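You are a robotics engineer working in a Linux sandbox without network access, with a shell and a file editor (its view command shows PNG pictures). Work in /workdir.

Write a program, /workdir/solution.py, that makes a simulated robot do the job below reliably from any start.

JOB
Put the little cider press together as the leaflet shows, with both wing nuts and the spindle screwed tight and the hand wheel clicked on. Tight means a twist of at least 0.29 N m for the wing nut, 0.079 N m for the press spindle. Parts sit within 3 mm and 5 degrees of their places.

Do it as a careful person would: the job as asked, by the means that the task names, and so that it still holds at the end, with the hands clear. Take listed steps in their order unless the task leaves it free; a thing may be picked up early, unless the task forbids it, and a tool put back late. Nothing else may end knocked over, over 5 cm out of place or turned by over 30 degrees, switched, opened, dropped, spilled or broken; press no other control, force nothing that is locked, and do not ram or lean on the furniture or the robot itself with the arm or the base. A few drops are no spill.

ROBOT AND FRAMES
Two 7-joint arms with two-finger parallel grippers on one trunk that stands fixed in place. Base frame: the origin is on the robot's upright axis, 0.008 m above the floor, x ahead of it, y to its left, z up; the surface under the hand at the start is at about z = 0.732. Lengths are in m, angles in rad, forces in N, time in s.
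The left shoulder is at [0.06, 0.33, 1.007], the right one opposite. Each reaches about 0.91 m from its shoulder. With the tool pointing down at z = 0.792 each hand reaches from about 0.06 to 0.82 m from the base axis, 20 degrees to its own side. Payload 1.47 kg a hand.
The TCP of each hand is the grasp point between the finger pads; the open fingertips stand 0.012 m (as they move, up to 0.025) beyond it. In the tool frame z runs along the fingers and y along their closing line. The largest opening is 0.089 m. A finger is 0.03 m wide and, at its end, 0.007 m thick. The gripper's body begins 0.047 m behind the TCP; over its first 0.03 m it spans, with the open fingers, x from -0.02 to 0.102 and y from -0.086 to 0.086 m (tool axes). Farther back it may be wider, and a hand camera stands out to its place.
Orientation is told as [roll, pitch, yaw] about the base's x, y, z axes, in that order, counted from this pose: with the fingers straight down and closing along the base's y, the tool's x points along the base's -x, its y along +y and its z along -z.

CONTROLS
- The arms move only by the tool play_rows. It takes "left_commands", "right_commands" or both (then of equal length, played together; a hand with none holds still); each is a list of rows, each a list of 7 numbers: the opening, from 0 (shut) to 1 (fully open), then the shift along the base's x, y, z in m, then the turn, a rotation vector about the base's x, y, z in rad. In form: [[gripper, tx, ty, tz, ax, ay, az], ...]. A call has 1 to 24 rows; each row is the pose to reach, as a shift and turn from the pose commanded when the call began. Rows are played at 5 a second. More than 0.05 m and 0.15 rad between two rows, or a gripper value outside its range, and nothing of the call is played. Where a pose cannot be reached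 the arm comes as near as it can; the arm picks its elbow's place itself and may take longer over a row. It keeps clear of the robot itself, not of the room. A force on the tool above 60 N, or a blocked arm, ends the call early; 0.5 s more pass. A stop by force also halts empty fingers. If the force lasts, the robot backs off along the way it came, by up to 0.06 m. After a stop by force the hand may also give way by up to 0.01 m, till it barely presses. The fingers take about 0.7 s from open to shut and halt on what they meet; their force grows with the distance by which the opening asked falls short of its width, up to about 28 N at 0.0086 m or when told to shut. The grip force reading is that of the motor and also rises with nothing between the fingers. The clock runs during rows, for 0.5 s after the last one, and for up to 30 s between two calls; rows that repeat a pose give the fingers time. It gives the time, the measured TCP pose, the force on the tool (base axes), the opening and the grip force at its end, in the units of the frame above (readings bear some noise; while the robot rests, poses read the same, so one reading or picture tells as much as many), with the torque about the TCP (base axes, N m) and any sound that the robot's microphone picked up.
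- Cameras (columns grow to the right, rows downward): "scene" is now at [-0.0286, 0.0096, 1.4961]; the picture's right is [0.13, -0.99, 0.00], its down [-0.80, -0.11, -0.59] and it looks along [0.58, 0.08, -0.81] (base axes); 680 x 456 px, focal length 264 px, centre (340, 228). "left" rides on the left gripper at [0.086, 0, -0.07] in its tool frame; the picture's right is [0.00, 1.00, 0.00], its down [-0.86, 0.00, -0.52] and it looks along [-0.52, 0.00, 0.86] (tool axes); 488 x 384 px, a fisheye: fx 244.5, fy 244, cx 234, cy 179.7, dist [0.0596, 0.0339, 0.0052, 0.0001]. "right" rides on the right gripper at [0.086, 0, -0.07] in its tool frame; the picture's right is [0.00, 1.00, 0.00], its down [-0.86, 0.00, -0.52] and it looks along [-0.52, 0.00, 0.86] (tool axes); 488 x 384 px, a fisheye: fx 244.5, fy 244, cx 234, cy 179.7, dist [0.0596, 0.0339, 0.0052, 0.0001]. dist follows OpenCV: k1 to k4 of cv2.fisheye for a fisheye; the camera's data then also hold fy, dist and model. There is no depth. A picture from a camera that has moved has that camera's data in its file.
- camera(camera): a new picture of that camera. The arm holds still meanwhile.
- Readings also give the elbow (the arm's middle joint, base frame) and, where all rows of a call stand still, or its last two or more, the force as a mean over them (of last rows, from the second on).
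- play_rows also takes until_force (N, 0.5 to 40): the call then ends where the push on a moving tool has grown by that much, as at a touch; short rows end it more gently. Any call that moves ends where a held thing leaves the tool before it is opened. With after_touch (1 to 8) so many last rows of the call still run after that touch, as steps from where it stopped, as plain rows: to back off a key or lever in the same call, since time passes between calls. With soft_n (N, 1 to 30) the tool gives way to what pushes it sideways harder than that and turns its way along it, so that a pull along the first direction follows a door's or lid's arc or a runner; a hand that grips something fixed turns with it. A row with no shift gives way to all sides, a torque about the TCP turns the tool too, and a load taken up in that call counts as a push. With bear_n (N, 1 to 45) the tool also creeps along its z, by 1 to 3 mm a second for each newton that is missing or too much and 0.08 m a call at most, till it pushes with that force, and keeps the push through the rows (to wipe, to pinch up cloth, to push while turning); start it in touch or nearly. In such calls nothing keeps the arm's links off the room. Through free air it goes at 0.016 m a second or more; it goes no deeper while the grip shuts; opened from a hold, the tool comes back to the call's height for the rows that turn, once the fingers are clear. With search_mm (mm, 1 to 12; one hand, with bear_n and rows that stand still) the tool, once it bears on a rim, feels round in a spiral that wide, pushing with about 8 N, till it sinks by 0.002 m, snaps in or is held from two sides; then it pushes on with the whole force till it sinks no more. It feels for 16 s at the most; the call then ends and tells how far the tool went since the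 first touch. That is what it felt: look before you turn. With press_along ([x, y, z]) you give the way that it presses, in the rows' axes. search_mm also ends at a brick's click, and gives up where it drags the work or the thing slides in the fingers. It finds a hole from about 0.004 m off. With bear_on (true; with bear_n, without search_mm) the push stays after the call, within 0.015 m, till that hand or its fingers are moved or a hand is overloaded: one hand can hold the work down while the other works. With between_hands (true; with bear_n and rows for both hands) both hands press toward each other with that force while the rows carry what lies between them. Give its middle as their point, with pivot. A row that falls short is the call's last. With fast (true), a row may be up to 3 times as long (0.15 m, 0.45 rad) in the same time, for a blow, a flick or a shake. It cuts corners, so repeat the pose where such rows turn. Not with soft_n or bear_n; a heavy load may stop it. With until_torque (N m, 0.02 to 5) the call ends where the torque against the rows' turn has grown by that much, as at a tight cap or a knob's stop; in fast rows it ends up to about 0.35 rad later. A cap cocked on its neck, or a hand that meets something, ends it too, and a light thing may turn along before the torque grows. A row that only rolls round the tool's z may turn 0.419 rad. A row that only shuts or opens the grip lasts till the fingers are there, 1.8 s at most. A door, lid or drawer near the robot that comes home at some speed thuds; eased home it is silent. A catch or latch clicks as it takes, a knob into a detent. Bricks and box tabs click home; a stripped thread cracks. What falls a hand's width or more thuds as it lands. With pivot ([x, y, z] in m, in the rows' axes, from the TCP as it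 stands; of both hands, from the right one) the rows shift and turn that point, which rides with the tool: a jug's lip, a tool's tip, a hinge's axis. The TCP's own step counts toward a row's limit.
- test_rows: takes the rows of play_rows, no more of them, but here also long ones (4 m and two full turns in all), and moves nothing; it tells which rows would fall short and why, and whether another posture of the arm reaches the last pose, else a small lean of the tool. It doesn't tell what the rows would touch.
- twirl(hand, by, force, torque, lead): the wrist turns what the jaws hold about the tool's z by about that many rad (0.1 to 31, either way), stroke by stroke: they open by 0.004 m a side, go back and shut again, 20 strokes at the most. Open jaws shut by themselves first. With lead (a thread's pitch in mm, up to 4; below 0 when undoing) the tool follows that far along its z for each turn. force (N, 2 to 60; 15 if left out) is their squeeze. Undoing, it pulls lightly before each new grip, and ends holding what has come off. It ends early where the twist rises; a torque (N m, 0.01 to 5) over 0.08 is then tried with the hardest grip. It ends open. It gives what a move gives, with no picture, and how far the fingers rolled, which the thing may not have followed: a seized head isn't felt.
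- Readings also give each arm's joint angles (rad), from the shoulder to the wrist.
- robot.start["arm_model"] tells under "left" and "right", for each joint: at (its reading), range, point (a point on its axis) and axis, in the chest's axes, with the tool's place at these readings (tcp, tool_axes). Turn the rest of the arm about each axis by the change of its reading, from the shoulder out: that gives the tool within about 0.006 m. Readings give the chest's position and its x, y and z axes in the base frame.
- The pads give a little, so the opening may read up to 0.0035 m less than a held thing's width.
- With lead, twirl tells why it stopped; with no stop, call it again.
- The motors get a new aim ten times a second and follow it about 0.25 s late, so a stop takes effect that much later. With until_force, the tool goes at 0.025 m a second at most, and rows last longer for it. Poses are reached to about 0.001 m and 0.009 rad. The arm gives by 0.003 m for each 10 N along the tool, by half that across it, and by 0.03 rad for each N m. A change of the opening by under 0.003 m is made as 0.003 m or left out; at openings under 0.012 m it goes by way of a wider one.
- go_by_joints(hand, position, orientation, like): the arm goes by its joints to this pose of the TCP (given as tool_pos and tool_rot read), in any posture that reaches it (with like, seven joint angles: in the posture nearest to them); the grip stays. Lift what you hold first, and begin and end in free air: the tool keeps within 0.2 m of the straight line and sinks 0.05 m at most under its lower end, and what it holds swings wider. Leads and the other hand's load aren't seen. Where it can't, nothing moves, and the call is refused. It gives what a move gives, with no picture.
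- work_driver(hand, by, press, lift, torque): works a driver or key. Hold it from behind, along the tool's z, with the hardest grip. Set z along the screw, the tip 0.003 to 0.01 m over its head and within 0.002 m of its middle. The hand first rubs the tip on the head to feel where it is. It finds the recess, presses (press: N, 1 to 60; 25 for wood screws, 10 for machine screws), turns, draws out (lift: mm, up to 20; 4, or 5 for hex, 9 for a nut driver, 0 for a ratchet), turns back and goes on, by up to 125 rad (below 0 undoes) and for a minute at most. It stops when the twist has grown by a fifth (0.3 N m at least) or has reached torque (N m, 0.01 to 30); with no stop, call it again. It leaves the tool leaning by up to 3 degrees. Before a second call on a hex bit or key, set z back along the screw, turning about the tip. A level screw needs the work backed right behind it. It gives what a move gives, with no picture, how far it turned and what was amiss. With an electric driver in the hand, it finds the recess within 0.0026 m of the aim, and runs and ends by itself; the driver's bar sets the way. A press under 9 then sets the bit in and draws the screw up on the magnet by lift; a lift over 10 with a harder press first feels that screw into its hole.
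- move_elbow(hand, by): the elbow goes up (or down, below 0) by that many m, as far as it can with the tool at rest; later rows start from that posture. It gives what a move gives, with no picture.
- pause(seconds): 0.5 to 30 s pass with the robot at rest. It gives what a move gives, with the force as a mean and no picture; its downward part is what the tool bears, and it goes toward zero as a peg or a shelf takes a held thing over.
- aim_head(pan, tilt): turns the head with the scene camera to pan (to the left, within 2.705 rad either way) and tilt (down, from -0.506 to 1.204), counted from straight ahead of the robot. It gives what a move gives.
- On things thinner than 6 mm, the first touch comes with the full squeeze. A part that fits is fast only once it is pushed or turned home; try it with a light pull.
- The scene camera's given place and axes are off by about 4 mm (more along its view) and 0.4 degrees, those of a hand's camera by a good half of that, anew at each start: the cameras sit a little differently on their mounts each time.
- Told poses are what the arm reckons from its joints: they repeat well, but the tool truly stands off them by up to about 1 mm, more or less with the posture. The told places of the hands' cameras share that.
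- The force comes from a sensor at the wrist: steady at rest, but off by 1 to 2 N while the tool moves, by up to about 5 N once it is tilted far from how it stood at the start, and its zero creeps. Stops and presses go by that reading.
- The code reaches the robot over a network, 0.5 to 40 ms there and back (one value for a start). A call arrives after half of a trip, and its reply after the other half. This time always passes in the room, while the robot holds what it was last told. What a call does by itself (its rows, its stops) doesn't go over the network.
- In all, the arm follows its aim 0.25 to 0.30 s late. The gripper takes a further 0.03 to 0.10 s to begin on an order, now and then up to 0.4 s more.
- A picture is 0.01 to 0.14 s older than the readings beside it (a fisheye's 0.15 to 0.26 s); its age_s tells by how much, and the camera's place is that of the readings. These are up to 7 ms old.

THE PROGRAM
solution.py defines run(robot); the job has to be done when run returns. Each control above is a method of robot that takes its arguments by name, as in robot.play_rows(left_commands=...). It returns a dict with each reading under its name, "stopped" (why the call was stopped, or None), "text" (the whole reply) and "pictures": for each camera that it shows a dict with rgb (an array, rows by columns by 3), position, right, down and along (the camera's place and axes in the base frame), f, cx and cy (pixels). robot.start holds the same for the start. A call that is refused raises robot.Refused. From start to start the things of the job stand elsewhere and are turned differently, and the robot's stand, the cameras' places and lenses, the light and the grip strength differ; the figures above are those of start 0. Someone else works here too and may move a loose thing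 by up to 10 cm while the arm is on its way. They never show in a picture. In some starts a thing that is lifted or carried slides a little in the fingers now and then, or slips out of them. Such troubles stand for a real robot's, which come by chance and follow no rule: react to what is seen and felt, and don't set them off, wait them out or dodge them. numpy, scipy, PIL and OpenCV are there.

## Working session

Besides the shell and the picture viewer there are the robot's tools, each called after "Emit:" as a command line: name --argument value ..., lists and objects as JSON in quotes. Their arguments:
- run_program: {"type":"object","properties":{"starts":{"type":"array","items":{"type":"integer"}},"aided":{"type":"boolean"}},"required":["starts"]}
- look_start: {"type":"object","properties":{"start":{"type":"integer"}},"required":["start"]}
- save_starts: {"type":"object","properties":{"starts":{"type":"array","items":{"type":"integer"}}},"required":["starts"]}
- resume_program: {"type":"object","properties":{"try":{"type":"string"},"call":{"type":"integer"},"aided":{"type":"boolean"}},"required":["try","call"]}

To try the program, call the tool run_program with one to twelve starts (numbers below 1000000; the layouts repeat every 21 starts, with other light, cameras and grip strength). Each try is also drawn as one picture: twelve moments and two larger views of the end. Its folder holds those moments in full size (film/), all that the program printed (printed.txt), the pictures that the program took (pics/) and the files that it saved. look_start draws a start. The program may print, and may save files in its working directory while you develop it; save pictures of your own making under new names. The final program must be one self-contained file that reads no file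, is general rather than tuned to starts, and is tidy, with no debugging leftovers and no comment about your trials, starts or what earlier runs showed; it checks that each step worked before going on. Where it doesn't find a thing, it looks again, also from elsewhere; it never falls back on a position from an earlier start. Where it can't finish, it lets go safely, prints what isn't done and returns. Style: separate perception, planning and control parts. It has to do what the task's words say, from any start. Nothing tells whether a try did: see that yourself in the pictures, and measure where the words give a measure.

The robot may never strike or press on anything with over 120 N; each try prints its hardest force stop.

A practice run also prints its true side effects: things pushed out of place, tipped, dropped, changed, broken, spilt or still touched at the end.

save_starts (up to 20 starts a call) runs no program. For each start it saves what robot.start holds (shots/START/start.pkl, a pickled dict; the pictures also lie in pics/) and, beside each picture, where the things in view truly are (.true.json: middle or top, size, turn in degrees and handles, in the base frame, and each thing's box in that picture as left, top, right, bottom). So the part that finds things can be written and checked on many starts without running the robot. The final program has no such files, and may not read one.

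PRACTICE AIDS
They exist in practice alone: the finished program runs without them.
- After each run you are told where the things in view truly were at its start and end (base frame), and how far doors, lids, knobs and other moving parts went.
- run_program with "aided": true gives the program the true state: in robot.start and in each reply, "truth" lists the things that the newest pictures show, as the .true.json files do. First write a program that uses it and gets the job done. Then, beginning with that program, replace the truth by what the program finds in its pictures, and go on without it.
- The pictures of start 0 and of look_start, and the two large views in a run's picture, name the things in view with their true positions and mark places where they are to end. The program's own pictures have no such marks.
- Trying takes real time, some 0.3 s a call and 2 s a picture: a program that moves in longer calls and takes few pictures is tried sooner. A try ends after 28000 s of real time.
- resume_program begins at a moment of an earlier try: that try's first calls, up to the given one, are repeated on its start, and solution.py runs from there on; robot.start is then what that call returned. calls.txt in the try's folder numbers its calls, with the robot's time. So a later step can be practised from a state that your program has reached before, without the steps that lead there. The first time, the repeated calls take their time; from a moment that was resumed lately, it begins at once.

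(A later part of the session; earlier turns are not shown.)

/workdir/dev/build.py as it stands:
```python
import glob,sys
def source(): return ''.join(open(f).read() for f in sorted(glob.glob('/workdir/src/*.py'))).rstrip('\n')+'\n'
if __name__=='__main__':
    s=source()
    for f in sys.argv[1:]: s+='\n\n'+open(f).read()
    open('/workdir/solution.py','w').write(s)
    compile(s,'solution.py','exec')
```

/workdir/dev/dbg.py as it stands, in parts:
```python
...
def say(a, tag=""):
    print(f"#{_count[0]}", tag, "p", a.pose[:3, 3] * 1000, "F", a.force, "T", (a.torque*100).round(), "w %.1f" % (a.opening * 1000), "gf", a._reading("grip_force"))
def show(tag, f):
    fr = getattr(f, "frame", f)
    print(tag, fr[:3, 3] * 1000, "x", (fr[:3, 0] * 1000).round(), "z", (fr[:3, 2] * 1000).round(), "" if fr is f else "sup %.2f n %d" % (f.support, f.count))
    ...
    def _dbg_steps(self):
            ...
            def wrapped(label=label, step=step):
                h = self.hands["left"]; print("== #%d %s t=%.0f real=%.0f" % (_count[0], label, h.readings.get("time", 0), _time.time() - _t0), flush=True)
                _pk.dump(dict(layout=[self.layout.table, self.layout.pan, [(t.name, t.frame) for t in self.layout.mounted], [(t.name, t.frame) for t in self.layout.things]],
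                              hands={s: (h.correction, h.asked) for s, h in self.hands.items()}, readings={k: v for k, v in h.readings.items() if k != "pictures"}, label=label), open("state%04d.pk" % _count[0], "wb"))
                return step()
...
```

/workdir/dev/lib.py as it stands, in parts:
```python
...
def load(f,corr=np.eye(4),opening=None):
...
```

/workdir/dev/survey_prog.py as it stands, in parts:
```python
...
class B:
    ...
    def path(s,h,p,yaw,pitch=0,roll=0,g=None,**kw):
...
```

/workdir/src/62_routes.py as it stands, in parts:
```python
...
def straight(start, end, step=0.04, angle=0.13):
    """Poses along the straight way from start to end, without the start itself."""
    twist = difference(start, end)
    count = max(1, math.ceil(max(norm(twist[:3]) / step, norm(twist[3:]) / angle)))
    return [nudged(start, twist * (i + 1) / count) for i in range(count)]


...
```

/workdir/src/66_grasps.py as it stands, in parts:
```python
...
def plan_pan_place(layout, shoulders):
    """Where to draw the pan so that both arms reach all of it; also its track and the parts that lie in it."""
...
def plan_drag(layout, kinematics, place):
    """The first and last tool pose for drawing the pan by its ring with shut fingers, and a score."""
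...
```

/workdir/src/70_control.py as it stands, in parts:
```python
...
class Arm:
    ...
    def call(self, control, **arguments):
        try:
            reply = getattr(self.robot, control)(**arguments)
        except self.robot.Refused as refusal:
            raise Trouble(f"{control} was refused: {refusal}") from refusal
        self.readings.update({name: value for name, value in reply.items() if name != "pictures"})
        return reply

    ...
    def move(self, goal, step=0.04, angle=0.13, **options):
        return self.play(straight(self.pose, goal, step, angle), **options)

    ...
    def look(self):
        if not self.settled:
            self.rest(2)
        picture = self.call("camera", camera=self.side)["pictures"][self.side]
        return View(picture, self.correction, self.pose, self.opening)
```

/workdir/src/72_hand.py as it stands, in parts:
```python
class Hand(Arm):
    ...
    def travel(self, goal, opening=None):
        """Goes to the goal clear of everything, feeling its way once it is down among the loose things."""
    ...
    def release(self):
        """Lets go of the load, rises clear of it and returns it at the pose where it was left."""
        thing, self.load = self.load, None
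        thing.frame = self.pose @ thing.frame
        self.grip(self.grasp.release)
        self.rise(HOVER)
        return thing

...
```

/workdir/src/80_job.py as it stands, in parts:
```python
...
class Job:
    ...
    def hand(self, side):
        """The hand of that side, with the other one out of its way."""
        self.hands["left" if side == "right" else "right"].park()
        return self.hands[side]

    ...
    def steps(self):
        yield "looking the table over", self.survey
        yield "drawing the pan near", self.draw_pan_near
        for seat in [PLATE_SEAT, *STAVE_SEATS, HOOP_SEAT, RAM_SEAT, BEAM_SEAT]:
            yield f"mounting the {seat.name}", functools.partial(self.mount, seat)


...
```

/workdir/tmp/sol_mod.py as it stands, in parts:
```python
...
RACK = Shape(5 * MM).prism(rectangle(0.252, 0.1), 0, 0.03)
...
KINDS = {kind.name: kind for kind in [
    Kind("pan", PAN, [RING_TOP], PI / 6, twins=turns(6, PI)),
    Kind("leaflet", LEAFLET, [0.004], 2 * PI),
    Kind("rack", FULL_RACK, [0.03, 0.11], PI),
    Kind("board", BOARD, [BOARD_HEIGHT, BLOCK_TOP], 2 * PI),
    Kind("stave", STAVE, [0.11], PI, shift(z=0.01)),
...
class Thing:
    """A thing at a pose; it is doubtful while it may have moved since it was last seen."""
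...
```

Emit:
run_program --starts '[0,1,2,3]' --aided true

```text
start 0: the program crashed; ended at 714 s after 396 calls; force stops 0; side effects: press hoop is still touched; picture: runs/018_start0/film.png
truly, at the start (base frame, m): press pan middle [0.57, 0.1, 0.838], turned -85.0 degrees; oak stave middle [0.651, 0.557, 0.792], turned -95.0 degrees; oak stave middle [0.707, 0.552, 0.792], turned -95.0 degrees; oak stave middle [0.647, 0.515, 0.792], turned -95.0 degrees; oak stave middle [0.703, 0.51, 0.792], turned -95.0 degrees; oak stave middle [0.644, 0.473, 0.792], turned -95.0 degrees; oak stave middle [0.699, 0.468, 0.792], turned -95.0 degrees; oak stave middle [0.64, 0.432, 0.792], turned -95.0 degrees; oak stave middle [0.696, 0.426, 0.792], turned -95.0 degrees; oak stave middle [0.636, 0.39, 0.792], turned -95.0 degrees; oak stave middle [0.692, 0.385, 0.792], turned -95.0 degrees; oak stave middle [0.632, 0.348, 0.792], turned -95.0 degrees; oak stave middle [0.688, 0.343, 0.792], turned -95.0 degrees; drain plate middle [0.441, 0.566, 0.742], turned 25.0 degrees; basket hoop middle [0.328, 0.343, 0.742], turned 34.0 degrees; press ram middle [0.634, -0.101, 0.791], turned -87.0 degrees
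truly, at the end (base frame, m): press pan middle [0.496, 0.056, 0.838], turned -86.0 degrees; oak stave middle [0.464, 0.006, 0.812], turned -130.0 degrees; oak stave middle [0.572, 0.044, 0.812], turned 170.0 degrees; oak stave middle [0.456, 0.1, 0.812], turned 140.0 degrees; oak stave middle [0.445, 0.034, 0.812], turned -160.0 degrees; oak stave middle [0.53, -0.005, 0.812], turned 110.0 degrees; oak stave middle [0.57, 0.079, 0.812], turned -160.0 degrees; oak stave middle [0.495, -0.008, 0.812], turned -101.0 degrees; oak stave middle [0.442, 0.069, 0.812], turned -10.0 degrees; oak stave middle [0.519, 0.122, 0.812], turned -100.0 degrees; oak stave middle [0.558, 0.014, 0.812], turned -40.0 degrees; oak stave middle [0.485, 0.119, 0.812], turned -70.0 degrees; oak stave middle [0.551, 0.107, 0.812], turned -130.0 degrees; drain plate middle [0.507, 0.056, 0.772], turned 164.0 degrees; basket hoop middle [0.509, 0.056, 0.878], turned 69.0 degrees; press ram middle [0.634, -0.101, 0.791], turned -87.0 degrees
1251 at [507.8  56.8 732.4] d [-0.1 -0.4 -0.3] [ 0.   0.  -0.1]
   #330 lower 5N left -1.7 dxy [0.1 0.3] F [-1.   0.  -0.7]
   fit_seated  v0333l sup 0.56 n 64 at [446.6  35.6 760.6] d [ 1.   0.3 -0.1] [ 0.6 -0.6  1.5]
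== #333 mounting the stave t=595 real=539
   fit_resting stave v0337l sup 0.73 n 79 at [706.2 553.3 740.7] d [-0.9 -0.   0.1] [0.  0.  0.3]
   #339 lower 5N left -0.2 dxy [ 0.3 -0.7] F [-1.6 -0.2 -1.1]
   #344 shut 9.9 F [-1.5 -0.4 -1. ] tilt 5
   fit_held  v0349l sup 0.35 n 59 at [ -7.8   0.2 103. ] d [ 0.9 -0.1 -0.2] [ 0.   0.3 -0. ]
   fit_press  v0349l sup 0.43 n 1331 at [508.1  56.7 732.5] d [ 0.3 -0.   0. ] [ 0.  0. -0.]
   #354 lower 5N left -1.5 dxy [ 0.7 -0.3] F [-1.5 -0.6 -0.5]
   fit_seated  v0357l sup 0.76 n 65 at [573.   44.7 761.6] d [-0.4  0.1  0.7] [-0.1 -0.3 -0.1]
== #357 mounting the hoop t=631 real=573
   fit_closely hoop v0360l v0362l sup 0.86 n 480 at [327.9 343.4 732.2] d [ 0.  -2.4  0.8] [0. 0. 0.]
   fit_resting hoop v0366l sup 0.74 n 230 at [327.8 343.3 733. ] d [-0.2 -0.1  0.8] [0. 0. 0.]
   #368 lower 5N left -0.1 dxy [ 0.2 -0.1] F [-1.4  0.  -1.4]
   #369 shut 15.3 F [-1.4 -0.1 -1.7] tilt 0
   fit_held  v0372l sup 0.77 n 172 at [ 0.2 68.9 32.5] d [0.4 0.1 0.1] [-0.1 -0.1 -0. ]
   fit_press  v0372l sup 0.56 n 498 at [507.6  57.3 732.3] d [-0.6  0.5 -0.1] [0. 0. 0.]
   #377 lower 5N left 8.8 dxy [1.  0.4] F [-1.3 -0.1 -1.6]
   fit_held  v0380l sup 0.76 n 172 at [ 0.2 69.1 32.4] d [-0.1  0.2 -0.1] [-0.1 -0.   0. ]
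   fit_press  v0380l sup 0.62 n 483 at [507.9  57.2 732.3] d [ 0.3 -0.1 -0.1] [ 0.   0.  -0.1]
   #385 lower 5N left 9.2 dxy [ 0.1 -0.2] F [-1.2 -0.5 -1.4]
   fit_held  v0389l sup 0.75 n 170 at [ 0.  69.2 31.7] d [-0.1  0.1 -0.7] [-0.2 -0.1  0. ]
   fit_press  v0389l sup 0.59 n 458 at [508.2  57.1 732.2] d [ 0.4 -0.  -0. ] [ 0.   0.  -0.1]
   #394 lower 5N left 9.7 dxy [1.2 0.3] F [-1.1 -0.7 -1.2]
Traceback (most recent call last):
  File "solution.py", line 1635, in run
    step()
    ~~~~^^
  File "solution.py", line 1702, in wrapped
    return step()
  File "solution.py", line 1619, in mount
    hand.insert(seat, place)
    ~~~~~~~~~~~^^^^^^^^^^^^^
  File "solution.py", line 1508, in insert
    raise Trouble(f"the {self.load.name} does not go in")
<run_path>.Trouble: the hoop does not go in

start 1: the program ran to its end; ended at 755 s after 438 calls; force stops 0; side effects: none; picture: runs/018_start1/film.png
truly, at the start (base frame, m): press pan middle [0.608, 0.008, 0.842], turned -87.0 degrees; oak stave middle [0.661, 0.412, 0.796], turned -82.0 degrees; oak stave middle [0.716, 0.42, 0.796], turned -82.0 degrees; oak stave middle [0.667, 0.371, 0.796], turned -82.0 degrees; oak stave middle [0.722, 0.379, 0.796], turned -82.0 degrees; oak stave middle [0.673, 0.329, 0.796], turned -82.0 degrees; oak stave middle [0.728, 0.337, 0.796], turned -82.0 degrees; oak stave middle [0.679, 0.288, 0.796], turned -82.0 degrees; oak stave middle [0.734, 0.296, 0.796], turned -82.0 degrees; oak stave middle [0.685, 0.246, 0.796], turned -82.0 degrees; oak stave middle [0.74, 0.254, 0.796], turned -82.0 degrees; oak stave middle [0.69, 0.205, 0.796], turned -82.0 degrees; oak stave middle [0.746, 0.212, 0.796], turned -82.0 degrees; drain plate middle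 [0.493, 0.432, 0.746], turned 124.0 degrees; basket hoop middle [0.541, 0.261, 0.746], turned -85.0 degrees; press ram middle [0.635, -0.191, 0.795], turned -93.0 degrees
truly, at the end (base frame, m): press pan middle [0.484, 0.018, 0.842], turned -88.0 degrees; oak stave middle [0.476, 0.081, 0.816], turned -73.0 degrees; oak stave middle [0.451, -0.031, 0.816], turned -132.0 degrees; oak stave middle [0.511, 0.082, 0.816], turned -102.0 degrees; oak stave middle [0.544, -0.026, 0.816], turned -43.0 degrees; oak stave middle [0.481, -0.046, 0.816], turned -102.0 degrees; oak stave middle [0.431, 0.033, 0.816], turned 167.0 degrees; oak stave middle [0.515, -0.044, 0.816], turned 108.0 degrees; oak stave middle [0.558, 0.038, 0.816], turned 17.0 degrees; oak stave middle [0.448, 0.062, 0.816], turned 137.0 degrees; oak stave middle [0.433, -0.002, 0.816], turned -162.0 degrees; oak stave middle [0.541, 0.066, 0.816], turned -133.0 degrees; oak stave middle [0.56, 0.003, 0.816], turned 168.0 degrees; drain plate middle [0.496, 0.017, 0.776], turned -99.0 degrees; basket hoop middle [0.496, 0.019, 0.858], turned 38.0 degrees; press ram middle [0.496, 0.018, 0.831], turned -1.0 degrees
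4  18.6 735.3] d [ 0.2 -0.1  0.3] [0.  0.  0.6]
   #353 lower 5N left -0.9 dxy [ 0.1 -0.8] F [0.3 0.4 0.2]
   fit_seated  v0356l sup 0.82 n 65 at [560.1   4.8 764. ] d [-0.1 -0.1 -0.4] [ 0.1 -0.1 -0.3]
== #356 mounting the hoop t=623 real=578
   fit_closely hoop v0359l v0361l sup 0.91 n 482 at [540.4 261.8 736.3] d [-0.5  0.1  0.3] [0. 0. 0.]
   fit_resting hoop v0365l sup 0.73 n 235 at [540.5 261.8 736.7] d [ 0.2 -0.1  0.4] [0. 0. 0.]
   #369 lower 5N left 0.3 dxy [-0.2  0.3] F [-0.2  0.5  0.2]
   #370 shut 14.7 F [-0.2  0.3  0.2] tilt 0
   fit_held  v0374l sup 0.65 n 165 at [ 0.5 68.9 32.1] d [ 0.4  0.4 -0.5] [-0.1 -0.2 -0. ]
   fit_press  v0374l sup 0.60 n 556 at [495.6  19.1 735.7] d [0.2 0.6 0.5] [ 0.   0.  -0.4]
   #379 lower 5N left 7.9 dxy [1.  0.5] F [-0.7  0.3  0.5]
   fit_seated  v0382l sup 0.27 n 233 at [496.   20.1 857.9] d [-0.9  0.3  0.4] [-1.7  1.2 -0. ]
== #382 mounting the ram t=662 real=616
   fit_closely ram v0385r v0387r sup 0.81 n 393 at [ 634.1 -190.8  736.4] d [ 0.1 -0.6  0.6] [0. 0. 0.]
   fit_resting ram v0389r sup 0.73 n 248 at [ 634.3 -190.9  736.2] d [ 0.2 -0.1 -0.2] [0. 0. 0.]
   #394 lower 5N left -0.0 dxy [-0.2 -0.2] F [0.3 0.  0.1]
   #395 shut 25.6 F [0.1 0.9 0.2] tilt 0
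   fit_held  v0398r sup 0.74 n 207 at [ -0.5  -0.1 112. ] d [-0.3  0.3  0.2] [-0.1 -0.4 -0. ]
   fit_press  v0398r sup 0.55 n 445 at [494.5  17.1 735.2] d [-1.1 -2.1 -0.5] [ 0.   0.  -0.5]
   #404 lower 5N left -13.2 dxy [0.8 0.8] F [-0.1  0.3  0.5]
   fit_seated  v0407r sup 0.53 n 28 at [495.5  18.  771.6] d [ 0.1  0.  -0.4] [-0.1  0.2  0. ]
== #407 mounting the beam t=711 real=660
   fit_closely beam v0410r v0412r sup 0.75 n 440 at [ 444.1 -252.2  737. ] d [ 0.  -0.7  1.1] [ 0.   0.  -0.1]
   fit_resting beam v0416r sup 0.85 n 152 at [ 444.4 -252.1  737.1] d [0.3 0.1 0.1] [ 0.   0.  -0.1]
   #418 lower 5N left -0.3 dxy [-0.  -0.2] F [ 0.3  0.3 -0.1]
   #419 shut 30.1 F [-0.9  0.8  0.7] tilt 0
   fit_held  v0422r sup 0.78 n 118 at [ 0.4 -0.2 25.5] d [-0.1 -0.2 -0. ] [-0.  -0.2  0. ]
   fit_press  v0422r sup 0.45 n 229 at [494.5  16.6 735.3] d [ 0.  -0.5  0. ] [ 0.  0. -0.]
   #427 lower 5N left 19.6 dxy [0.3 0.7] F [ 0.4  1.  -1.4]
   fit_held  v0430r sup 0.77 n 109 at [ 0.2 -0.1 24.9] d [-0.1  0.2 -0.6] [ 0.  -0.5 -0.1]
   fit_press  v0430r sup 0.44 n 229 at [494.9  17.  735.5] d [0.4 0.4 0.2] [ 0.  0. -0.]
   #435 lower 5N left 2.3 dxy [0.2 0.3] F [-0.1  0.3 -1.7]
   fit_seated  v0438r sup 0.81 n 146 at [495.3  17.4 917.7] d [ 0.2  0.1 -0.1] [0. 0. 0.]

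start 2: the program crashed; ended at 124 s after 36 calls; force stops 0; side effects: none; picture: runs/018_start2/film.png
truly, at the start (base frame, m): press pan middle [0.628, 0.007, 0.848], turned -83.0 degrees; oak stave middle [0.672, 0.403, 0.802], turned -85.0 degrees; oak stave middle [0.727, 0.407, 0.802], turned -85.0 degrees; oak stave middle [0.675, 0.361, 0.802], turned -85.0 degrees; oak stave middle [0.731, 0.365, 0.802], turned -85.0 degrees; oak stave middle [0.679, 0.319, 0.802], turned -85.0 degrees; oak stave middle [0.734, 0.324, 0.802], turned -85.0 degrees; oak stave middle [0.682, 0.277, 0.802], turned -85.0 degrees; oak stave middle [0.738, 0.282, 0.802], turned -85.0 degrees; oak stave middle [0.685, 0.235, 0.802], turned -85.0 degrees; oak stave middle [0.741, 0.24, 0.802], turned -85.0 degrees; oak stave middle [0.689, 0.193, 0.802], turned -85.0 degrees; oak stave middle [0.745, 0.198, 0.802], turned -85.0 degrees; drain plate middle [0.456, 0.429, 0.752], turned 179.0 degrees; basket hoop middle [0.502, 0.236, 0.752], turned 83.0 degrees; press ram middle [0.674, -0.19, 0.801], turned -177.0 degrees
truly, at the end (base frame, m): press pan middle [0.589, 0.013, 0.848], turned -83.0 degrees; oak stave middle [0.672, 0.403, 0.802], turned -85.0 degrees; oak stave middle [0.727, 0.407, 0.802], turned -85.0 degrees; oak stave middle [0.675, 0.361, 0.802], turned -85.0 degrees; oak stave middle [0.731, 0.365, 0.802], turned -85.0 degrees; oak stave middle [0.679, 0.319, 0.802], turned -85.0 degrees; oak stave middle [0.734, 0.324, 0.802], turned -85.0 degrees; oak stave middle [0.682, 0.277, 0.802], turned -85.0 degrees; oak stave middle [0.738, 0.282, 0.802], turned -85.0 degrees; oak stave middle [0.685, 0.235, 0.802], turned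 -85.0 degrees; oak stave middle [0.741, 0.24, 0.802], turned -85.0 degrees; oak stave middle [0.689, 0.193, 0.802], turned -85.0 degrees; oak stave middle [0.745, 0.198, 0.802], turned -85.0 degrees; drain plate middle [0.456, 0.429, 0.752], turned 179.0 degrees; basket hoop middle [0.502, 0.236, 0.752], turned 83.0 degrees; press ram middle [0.674, -0.19, 0.801], turned -177.0 degrees
== #0 looking the table over t=0 real=0
   calibrate [-0.3 -0.4 -0.3 -0.8  0.3 -0.3] 0.80
   calibrate [ 5.5  2.   1.7 -0.8  2.3  2. ] 0.76
   find_pan  sup 0.69 n 2391 at [639.1   9.  741.5]
   search rack sup 0.67 n 3583 at [707.8 301.  741.8] scores [1.08, 0.84, 0.82]
   search board sup 0.66 n 662 at [ 756.7 -303.6  742.7] scores [1.35, 0.77, 0.52]
   search hoop sup 0.87 n 651 at [502.1 237.  742.1] scores [1.76, 0.39, 0.25]
   search ram sup 0.73 n 745 at [ 673.2 -189.1  742.1] scores [1.44, 0.61, 0.48]
   search plate sup 0.67 n 374 at [456.1 429.5 742. ] scores [1.23, 0.52, 0.45]
   search beam sup 0.73 n 767 at [ 513.8 -328.1  742.1] scores [1.53, 0.88, 0.82]
   search wheel sup 0.71 n 604 at [ 871.6 -245.5  743.6] scores [1.4, 0.44, 0.39]
   search spindle sup 0.45 n 524 at [ 683.2 -442.6  756.4] scores [0.82, 0.56, 0.44]
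   search nut sup 0.70 n 281 at [ 814.9 -428.7  753.1] scores [1.45, 1.13, 0.44]
   search nut sup 0.50 n 426 at [ 693.7 -333.2  759.4] scores [1.13, 0.44, 0.43]
== #19 drawing the pan near t=42 real=87
   fit_pose  v0028r v0031r v0033r v0036r sup 0.03 n 2712 at [384.8  14.4 743. ] d [1.2 0.  1.5] [ 0.   0.  -0.3]
   calibrate [-0.3  0.  -0.4 -1.6  0.  -0. ] 0.09
   fit_pose  v0028r v0031r v0033r v0036r sup 0.03 n 2708 at [384.9  14.5 743.9] d [0.1 0.1 0.9] [ 0.  0. -0.]
Traceback (most recent call last):
  File "solution.py", line 1635, in run
    step()
    ~~~~^^
  File "solution.py", line 1702, in wrapped
    return step()
  File "solution.py", line 1591, in draw_pan_near
    raise Trouble("the pan is not where it should be")
<run_path>.Trouble: the pan is not where it should be

start 3: the program crashed; ended at 323 s after 152 calls; force stops 0; side effects: none; picture: runs/018_start3/film.png
truly, at the start (base frame, m): press pan middle [0.631, -0.021, 0.851], turned -85.0 degrees; oak stave middle [0.661, 0.362, 0.805], turned -83.0 degrees; oak stave middle [0.716, 0.369, 0.805], turned -83.0 degrees; oak stave middle [0.666, 0.32, 0.805], turned -83.0 degrees; oak stave middle [0.721, 0.327, 0.805], turned -83.0 degrees; oak stave middle [0.671, 0.278, 0.805], turned -83.0 degrees; oak stave middle [0.727, 0.285, 0.805], turned -83.0 degrees; oak stave middle [0.676, 0.237, 0.805], turned -83.0 degrees; oak stave middle [0.732, 0.244, 0.805], turned -83.0 degrees; oak stave middle [0.682, 0.195, 0.805], turned -83.0 degrees; oak stave middle [0.737, 0.202, 0.805], turned -83.0 degrees; oak stave middle [0.687, 0.153, 0.805], turned -83.0 degrees; oak stave middle [0.743, 0.16, 0.805], turned -83.0 degrees; drain plate middle [0.502, 0.4, 0.755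], turned 27.0 degrees; basket hoop middle [0.536, 0.203, 0.755], turned -90.0 degrees; press ram middle [0.728, -0.227, 0.804], turned -91.0 degrees
truly, at the end (base frame, m): press pan middle [0.48, -0.012, 0.851], turned -84.0 degrees; oak stave middle [0.468, 0.051, 0.825], turned -69.0 degrees; oak stave middle [0.716, 0.369, 0.805], turned -83.0 degrees; oak stave middle [0.502, 0.054, 0.825], turned -99.0 degrees; oak stave middle [0.721, 0.327, 0.805], turned -83.0 degrees; oak stave middle [0.481, -0.076, 0.825], turned -99.0 degrees; oak stave middle [0.727, 0.285, 0.805], turned -83.0 degrees; oak stave middle [0.458, -0.018, 0.792], turned 170.0 degrees; oak stave middle [0.732, 0.244, 0.805], turned -83.0 degrees; oak stave middle [0.682, 0.195, 0.805], turned -83.0 degrees; oak stave middle [0.737, 0.202, 0.805], turned -83.0 degrees; oak stave middle [0.687, 0.153, 0.805], turned -83.0 degrees; oak stave middle [0.743, 0.16, 0.805], turned -83.0 degrees; drain plate middle [0.491, -0.011, 0.785], turned 168.0 degrees; basket hoop middle [0.536, 0.203, 0.755], turned -90.0 degrees; press ram middle [0.728, -0.227, 0.804], turned -91.0 degrees
 #98 mounting the stave t=236 real=229
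   fit_resting stave v0101l sup 0.62 n 58 at [665.9 319.7 754.3] d [-0.4 -0.5  0. ] [ 0.   0.  -0.3]
   #104 lower 5N left 0.2 dxy [0.7 0.6] F [-0.2 -0.6  0.1]
   #109 shut 10.0 F [-0.4 -0.4  0.3] tilt 6
   fit_held  v0114l sup 0.73 n 52 at [ -4.2  -0.3 102.9] d [-2.   0.1 -0.8] [-0.  -1.1  0. ]
   fit_press  v0114l sup 0.78 n 547 at [491.2 -11.  745.6] d [0.  0.  0.1] [0.  0.  0.1]
   #119 lower 5N left -0.2 dxy [-0.9 -0.4] F [ 0.  -0.2  0.4]
   fit_seated  v0122l sup 0.68 n 96 at [501.6  53.8 774.7] d [ 0.6 -0.3 -0.7] [ 0.   0.6 -0.1]
== #122 mounting the stave t=272 real=259
   fit_resting stave v0125l sup 0.69 n 80 at [671.7 278.  754.4] d [ 0.1 -0.5  0. ] [ 0.   0.  -0.2]
   #127 lower 5N left -0.4 dxy [-0.3  0.2] F [-0.1 -0.5  0.5]
   #128 shut 10.0 F [ 0.2 -0.8  0.8] tilt 11
   fit_held  v0133l sup 0.60 n 57 at [-19.4  -0.3 103.1] d [-1.6  0.1 -0.1] [-0.  -0.9  0. ]
   fit_press  v0133l sup 0.66 n 740 at [490.8 -11.2 745. ] d [-0.4 -0.2 -0.7] [ 0.   0.  -0.2]
   #138 lower 5N left -0.8 dxy [ 0.  -0.3] F [-0.4 -0.2  0.3]
   fit_seated  v0141l sup 0.71 n 95 at [480.8 -76.4 774.2] d [ 0.5 -0.2 -0. ] [-0.1  0.6  0. ]
== #141 mounting the stave t=301 real=285
   fit_resting stave v0144l sup 0.80 n 79 at [677.1 236.6 754.3] d [ 0.2 -0.3  0. ] [ 0.   0.  -0.4]
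   #147 lower 5N left -0.6 dxy [0.  0.2] F [ 0.  -0.4  0.4]
   #149 shut 10.0 F [0.2 0.4 0.1] tilt 6
   #152 l ! stopped in row 5 (left hand): the held thing left the tool; the commanded pose is now the measured one
Traceback (most recent call last):
  File "solution.py", line 1635, in run
    step()
    ~~~~^^
  File "solution.py", line 1702, in wrapped
    return step()
  File "solution.py", line 1619, in mount
    hand.insert(seat, place)
    ~~~~~~~~~~~^^^^^^^^^^^^^
  File "solution.py", line 1491, in insert
    self.travel(raised(layout.pan @ place @ inverse(self.load.frame), seat.depth + APPROACH))
    ~~~~~~~~~~~^^^^^^^^^^^^^^^^^^^^^^^^^^^^^^^^^^^^^^^^^^^^^^^^^^^^^^^^^^^^^^^^^^^^^^^^^^^^^^
  File "solution.py", line 1396, in travel
    reply = self.play(brisk + brisk[-1:])
  File "solution.py", line 1383, in play
    raise Trouble(f"the {thing.name} has slipped out of the fingers")
<run_path>.Trouble: the stave has slipped out of the fingers
```

```bash
cd /workdir && sed -n 18,30p runs/018_start2/calls.txt; sed -n 1,60p runs/018_start1/printed.txt | cut -c1-170; sed -n 58,84p runs/018_start1/calls.txt
```

```text
18 42.4 s play_rows
19 42.4 s camera
20 76.2 s play_rows
21 81.2 s play_rows
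22 84.5 s play_rows
23 94.4 s play_rows
24 95.6 s play_rows
25 101.1 s play_rows
26 102.0 s play_rows
27 107.3 s play_rows
28 107.3 s camera
29 112.7 s play_rows
30 113.4 s play_rows
== #0 looking the table over t=0 real=0
   calibrate [-2.4  3.2  5.  -1.2 -1.1 -2.6] 0.83
   calibrate [ 0.8 -1.   0.1 -0.5 -0.1 -1.9] 0.79
   find_pan  sup 0.80 n 2352 at [618.4   8.4 735.7]
   search rack sup 0.67 n 3772 at [703.1 313.2 734.8] scores [1.13, 0.89, 0.87]
   search board sup 0.76 n 630 at [ 725.8 -320.6  736.4] scores [1.53, 0.89, 0.5]
   search hoop sup 0.89 n 727 at [540.8 261.7 736. ] scores [1.77, 0.4, 0.34]
   search ram sup 0.78 n 676 at [ 634.  -190.2  735.8] scores [1.55, 0.54, 0.42]
   search plate sup 0.82 n 411 at [492.1 432.  736.2] scores [1.47, 0.48, 0.38]
   search beam sup 0.77 n 570 at [ 444.1 -251.5  735.9] scores [1.55, 0.82, 0.82]
   search wheel sup 0.78 n 744 at [ 634.5 -346.   744.8] scores [1.58, 0.47, 0.37]
   search spindle sup 0.46 n 523 at [ 704.5 -467.2  750.7] scores [1.07, 0.56, 0.52]
   search nut sup 0.60 n 427 at [ 768.8 -173.7  743.7] scores [1.28, 1.26, 0.45]
   search nut sup 0.55 n 425 at [ 764.7 -234.3  745.2] scores [1.26, 0.57, 0.45]
== #18 drawing the pan near t=40 real=85
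   fit_pose  v0027r v0030r v0032r v0035r sup 0.60 n 2759 at [495.5  17.7 735. ] d [-0.2  2.8 -0.7] [ 0.   0.  -0.6]
   calibrate [-0.2 -0.1  0.3 -2.4  2.4  0. ] 0.79
   fit_pose  v0027r v0030r v0032r v0035r sup 0.74 n 2759 at [495.2  17.8 735.4] d [-0.2  0.1  0.4] [0.  0.  0.1]
   fit_pose  v0039l v0042l v0045l v0048l sup 0.65 n 2730 at [495.5  18.1 735.2] d [ 0.3  0.4 -0.2] [0. 0. 0.]
   calibrate [-0.  -0.2 -0.  -3.   1.9  0.1] 0.80
   fit_pose  v0039l v0042l v0045l v0048l sup 0.78 n 2732 at [495.5  18.1 735.9] d [-0.  -0.   0.6] [0.  0.  0.1]
== #48 mounting the plate t=151 real=158
   fit_closely plate v0050l v0052l sup 0.77 n 271 at [491.9 431.7 736.7] d [-0.2 -0.3  0.5] [0. 0. 0.]
   fit_resting plate v0056l sup 0.69 n 115 at [492.  432.  736.8] d [0.1 0.3 0.1] [0. 0. 0.]
   #60 lower 5N left 0.6 dxy [ 0.5 -0.6] F [-0.3  0.5  0.1]
   #65 shut 15.7 F [-0.3  0.  -0.1] tilt 14
   fit_held  v0071l sup 0.74 n 82 at [-9.5  0.  31.6] d [ 0.3  0.1 -1.1] [-0.  -0.1 -0. ]
   fit_press  v0071l sup 0.74 n 392 at [495.9  18.5 736.4] d [0.4 0.3 0.5] [0. 0. 0.]
   #76 lower 5N left 1.7 dxy [ 0.7 -0.5] F [-0.1  0.3  0.4]
   fit_seated  v0079l sup 0.78 n 116 at [496.4  18.1 767.5] d [-0.1  0.2 -0.6] [-0.3  0.2  0. ]
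== #79 mounting the stave t=199 real=197
   fit_resting stave v0081l sup 0.65 n 79 at [661.2 411.4 744.8] d [ 0.9 -1.7  0. ] [0.  0.  0.7]
   #83 lower 5N left 0.7 dxy [0.5 0.5] F [0.1 0.3 0.4]
   #88 shut 9.9 F [-0.1  0.5  0. ] tilt 11
   fit_held  v0093l sup 0.80 n 56 at [-20.7   0.1 102.9] d [-2.4 -0.5 -0.6] [ 0.1 -1.4 -0.1]
   fit_press  v0093l sup 0.77 n 576 at [495.7  18.7 736.5] d [-0.1  0.3  0.1] [0. 0. 0.]
   #98 lower 5N left -1.1 dxy [-0.3  0.4] F [-0.5 -0.1  0.3]
   fit_seated  v0101l sup 0.75 n 97 at [476.3  82.  764.8] d [ 0.4  0.4 -0.6] [0.6 0.7 0.4]
== #101 mounting the stave t=234 real=228
   fit_resting stave v0104l sup 0.71 n 60 at [666.6 371.4 744.8] d [ 0.2 -0.2 -0. ] [0.  0.  0.2]
   #106 lower 5N left 0.2 dxy [ 0.3 -0.5] F [ 0.   0.1 -0.1]
   #110 shut 9.9 F [-0.2  0.5 -0.1] tilt 6
   fit_held  v0115l sup 0.81 n 53 at [ -1.1   0.1 103. ] d [-1.9  0.1 -0.6] [-0.  -0.9  0. ]
   fit_press  v0115l sup 0.78 n 567 at [495.9  18.6 736. ] d [ 0.2 -0.1 -0.5] [0. 0. 0.]
   #120 lower 5N left -0.6 dxy [ 0.  -0.6] F [-0.5  0.4 -0.2]
   fit_seated  v0123l sup 0.81 n 133 at [510.5  82.4 764.9] d [ 0.5 -0.3 -0.6] [-0.9  0.7  1.5]
== #123 mounting the stave t=269 real=258
   fit_resting stave v0126l sup 0.73 n 79 at [672.8 329.9 744.8] d [ 0.4 -0.1 -0. ] [0.  0.  0.3]
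   #128 lower 5N left 0.4 dxy [0.5 0.2] F [-0.4  0.2  0.2]
   #133 shut 9.9 F [-0.1  0.2  0. ] tilt 12
   fit_held  v0138l sup 0.80 n 57 at [-20.9   0.1 102.9] d [-2.1  0.2 -0.6] [-0.  -1.2  0. ]
   fit_press  v0138l sup 0.68 n 763 at [495.1  18.7 736. ] d [-0.9  0.   0. ] [0.  0.  0.1]
   #143 lower 5N left -1.0 dxy [-0.6  0.5] F [-0.7 -0.1  0.6]
   fit_seated  v0146l sup 0.82 n 96 at [481.2 -45.4 764.5] d [ 0.6 -0.4 -0.6] [ 0.1  0.5 -0. ]
== #146 mounting the stave t=302 real=287
   fit_resting stave v0149l sup 0.76 n 79 at [679.1 288.4 744.8] d [ 0.7 -0.  -0. ] [ 0.   0.  -0.1]
   #152 lower 5N left -0.8 dxy [-0.2  0.1] F [-0.9  0.3 -0.3]
   #157 shut 9.9 F [-0.2  0.6  0. ] tilt 6
   fit_held  v0163l sup 0.60 n 82 at [  3.9  -0.  103.1] d [ 0.9 -0.  -0.9] [ 0.1 -0.1  0.2]
   fit_press  v0163l sup 0.61 n 900 at [495.   18.5 735.9] d [-0.1 -0.1 -0.1] [0. 0. 0.]
58 167.8 s play_rows
59 168.8 s play_rows
60 171.7 s play_rows
61 172.7 s play_rows
62 173.6 s play_rows
63 174.5 s play_rows
64 175.5 s play_rows
65 177.0 s play_rows
66 178.2 s play_rows
67 183.6 s play_rows
68 185.5 s play_rows
69 189.1 s play_rows
70 190.0 s play_rows
71 190.0 s camera
72 191.0 s play_rows
73 192.0 s play_rows
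74 192.9 s play_rows
75 193.8 s play_rows
76 196.5 s play_rows
77 198.0 s play_rows
78 199.4 s play_rows
79 199.4 s camera
80 204.5 s play_rows
81 204.5 s camera
82 205.4 s play_rows
83 208.4 s play_rows
84 209.3 s play_rows
```

View /workdir/runs/018_start3/film.png

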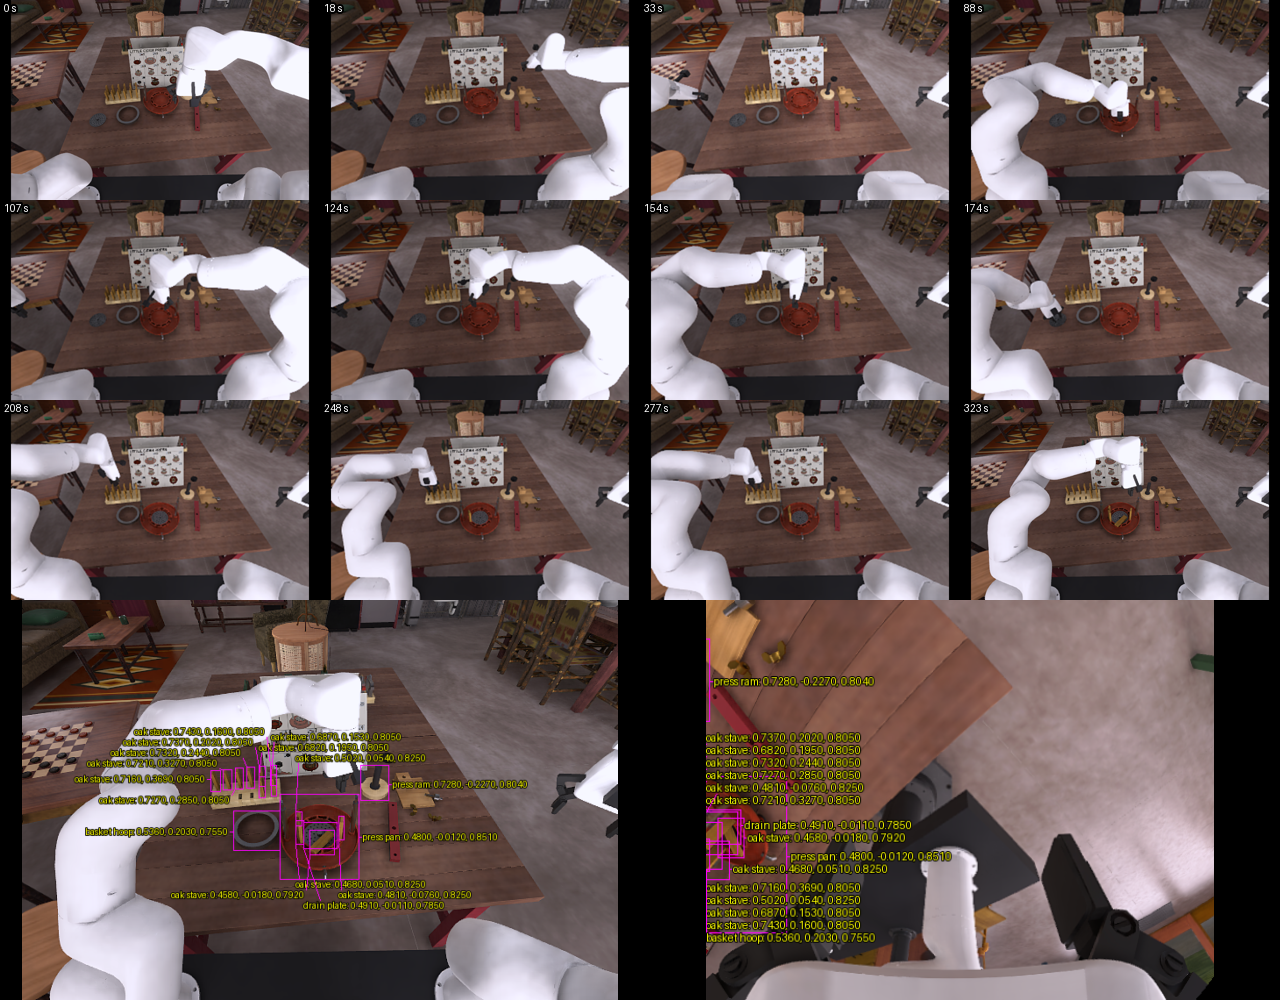

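```bash
cd /workdir
cat > dev/resume.py <<'E'
def restore(robot, path):
    s = _pk.load(open('/workdir/' + path, 'rb')); st = int(path.split('start')[1].split('/')[0]) % 21
    base = _pk.load(open('/workdir/shots/%d/start.pkl' % min(st, 19), 'rb'))
    robot.start = {**base, **s.get('start', {})}; job = Job(robot); L = job.layout
    L.table, L.pan = s['layout'][:2]
    mk = lambda n, f: Thing(KINDS[n], f, RACK if n == 'rack' else None)
    L.mounted = [mk(*t) for t in s['layout'][2]]; L.things = [mk(*t) for t in s['layout'][3]]
    for side, h in job.hands.items(): h.correction, h.asked = s['hands'][side]
    job.hands['left'].call('pause', seconds=.5)
    return job
E
python3 - <<'E'
s=open('/workdir/dev/dbg.py').read()
s=s.replace('label=label), open(','label=label, start={k: h.robot.start[k] for k in ("arm_model", "chest position", "chest axes")}), open(')
open('/workdir/dev/dbg.py','w').write(s)
E
cat > tmp/x1.py <<'E'
def run(robot):
    job=restore(robot,'runs/018_start2/state0019.pk'); L=job.layout
    place, track, blockers = plan_pan_place(L, [hand.kinematics.shoulder for hand in job.hands.values()])
    plans = {side: plan_drag(L, hand.kinematics, place) for side, hand in job.hands.items()}
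    side = max(plans, key=lambda side: plans[side][0]); hand, (_, first, last) = job.hand(side), plans[side]
    show('first',first); show('last',last); hand.travel(first,0); say(hand)
    for p in straight(first,last,.012):
        r=hand.move(p,.01,until_force=38); say(hand,str(r['stopped'])[:30])
    hand.look()
E
python3 dev/build.py dev/dbg.py dev/resume.py tmp/x1.py
```

```text
(no output)
```

Emit:
resume_program --try "runs/018_start2" --call 19 --aided true

```text
start 2: the program ran to its end; ended at 69 s after 19 calls; force stops 0; side effects: press pan is still touched; picture: runs/019_start2/film.png
truly, at the start (base frame, m): press pan middle [0.628, 0.007, 0.848], turned -83.0 degrees; oak stave middle [0.672, 0.403, 0.802], turned -85.0 degrees; oak stave middle [0.727, 0.407, 0.802], turned -85.0 degrees; oak stave middle [0.675, 0.361, 0.802], turned -85.0 degrees; oak stave middle [0.731, 0.365, 0.802], turned -85.0 degrees; oak stave middle [0.679, 0.319, 0.802], turned -85.0 degrees; oak stave middle [0.734, 0.324, 0.802], turned -85.0 degrees; oak stave middle [0.682, 0.277, 0.802], turned -85.0 degrees; oak stave middle [0.738, 0.282, 0.802], turned -85.0 degrees; oak stave middle [0.685, 0.235, 0.802], turned -85.0 degrees; oak stave middle [0.741, 0.24, 0.802], turned -85.0 degrees; oak stave middle [0.689, 0.193, 0.802], turned -85.0 degrees; oak stave middle [0.745, 0.198, 0.802], turned -85.0 degrees; drain plate middle [0.456, 0.429, 0.752], turned 179.0 degrees; basket hoop middle [0.502, 0.236, 0.752], turned 83.0 degrees; press ram middle [0.674, -0.19, 0.801], turned -177.0 degrees
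truly, at the end (base frame, m): press pan middle [0.486, 0.018, 0.848], turned -80.0 degrees; oak stave middle [0.672, 0.403, 0.802], turned -85.0 degrees; oak stave middle [0.727, 0.407, 0.802], turned -85.0 degrees; oak stave middle [0.675, 0.361, 0.802], turned -85.0 degrees; oak stave middle [0.731, 0.365, 0.802], turned -85.0 degrees; oak stave middle [0.679, 0.319, 0.802], turned -85.0 degrees; oak stave middle [0.734, 0.324, 0.802], turned -85.0 degrees; oak stave middle [0.682, 0.277, 0.802], turned -85.0 degrees; oak stave middle [0.738, 0.282, 0.802], turned -85.0 degrees; oak stave middle [0.685, 0.235, 0.802], turned -85.0 degrees; oak stave middle [0.741, 0.24, 0.802], turned -85.0 degrees; oak stave middle [0.689, 0.193, 0.802], turned -85.0 degrees; oak stave middle [0.745, 0.198, 0.802], turned -85.0 degrees; drain plate middle [0.456, 0.429, 0.752], turned 179.0 degrees; basket hoop middle [0.502, 0.236, 0.752], turned 83.0 degrees; press ram middle [0.674, -0.19, 0.801], turned -177.0 degrees
first [619.1   9.9 800.5] x [1000.   -0.    0.] z [    0.     0. -1000.] 
last [458.   16.8 800.5] x [1000.   -0.    0.] z [    0.     0. -1000.] 
#3  p [619.1   9.4 800.4] F [ 0.  -0.1  0.4] T [1. 0. 0.] w 0.0 gf 23.0
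#4 None p [607.8  10.4 801.5] F [0.2 0.1 0.2] T [-1.  3.  0.] w 0.0 gf 22.9
#5 None p [597.9  11.4 799.6] F [ 5.  -1.3 -1.4] T [ -7. -11.  -1.] w 0.0 gf 23.1
#6 None p [591.8  13.3 803.2] F [15.2 -2.2 -2.7] T [ -6. -37.  -7.] w 0.0 gf 22.6
#7 None p [577.6  13.7 804.2] F [20.  -0.8  1.3] T [ -7. -26. -10.] w 0.0 gf 22.7
#8 None p [563.4  13.  802.9] F [20.5  1.2  2.6] T [ -9. -20. -14.] w 0.0 gf 23.2
#9 None p [551.4  12.6 801.1] F [21.9  0.4  4.1] T [  1. -28. -13.] w 0.0 gf 22.4
#10 None p [538.3  12.6 799.4] F [23.3 -0.6  1.3] T [-14. -71. -13.] w 0.0 gf 22.8
#11 None p [525.2  13.  798.6] F [19.7  0.8  5. ] T [ -5. -44. -14.] w 0.0 gf 22.5
#12 None p [513.9  13.9 799.2] F [19.9  0.2  2.1] T [  1. -55. -14.] w 0.0 gf 23.0
#13 None p [503.8  14.7 800.2] F [19.4 -1.  -0.9] T [  2. -42. -11.] w 0.0 gf 22.2
#14 None p [493.4  15.6 801.1] F [17.9  0.1  2.6] T [  4. -39. -12.] w 0.0 gf 22.1
#15 None p [481.6  16.  801.2] F [18.7  0.1  1.6] T [  2. -39. -11.] w 0.0 gf 22.7
#16 None p [470.9  16.1 800.7] F [19.6  1.2  4.8] T [ -1. -39. -14.] w 0.0 gf 23.0
#17 None p [457.6  16.3 800.4] F [20.6  0.3  0.2] T [ -5. -34. -12.] w 0.0 gf 22.2
```

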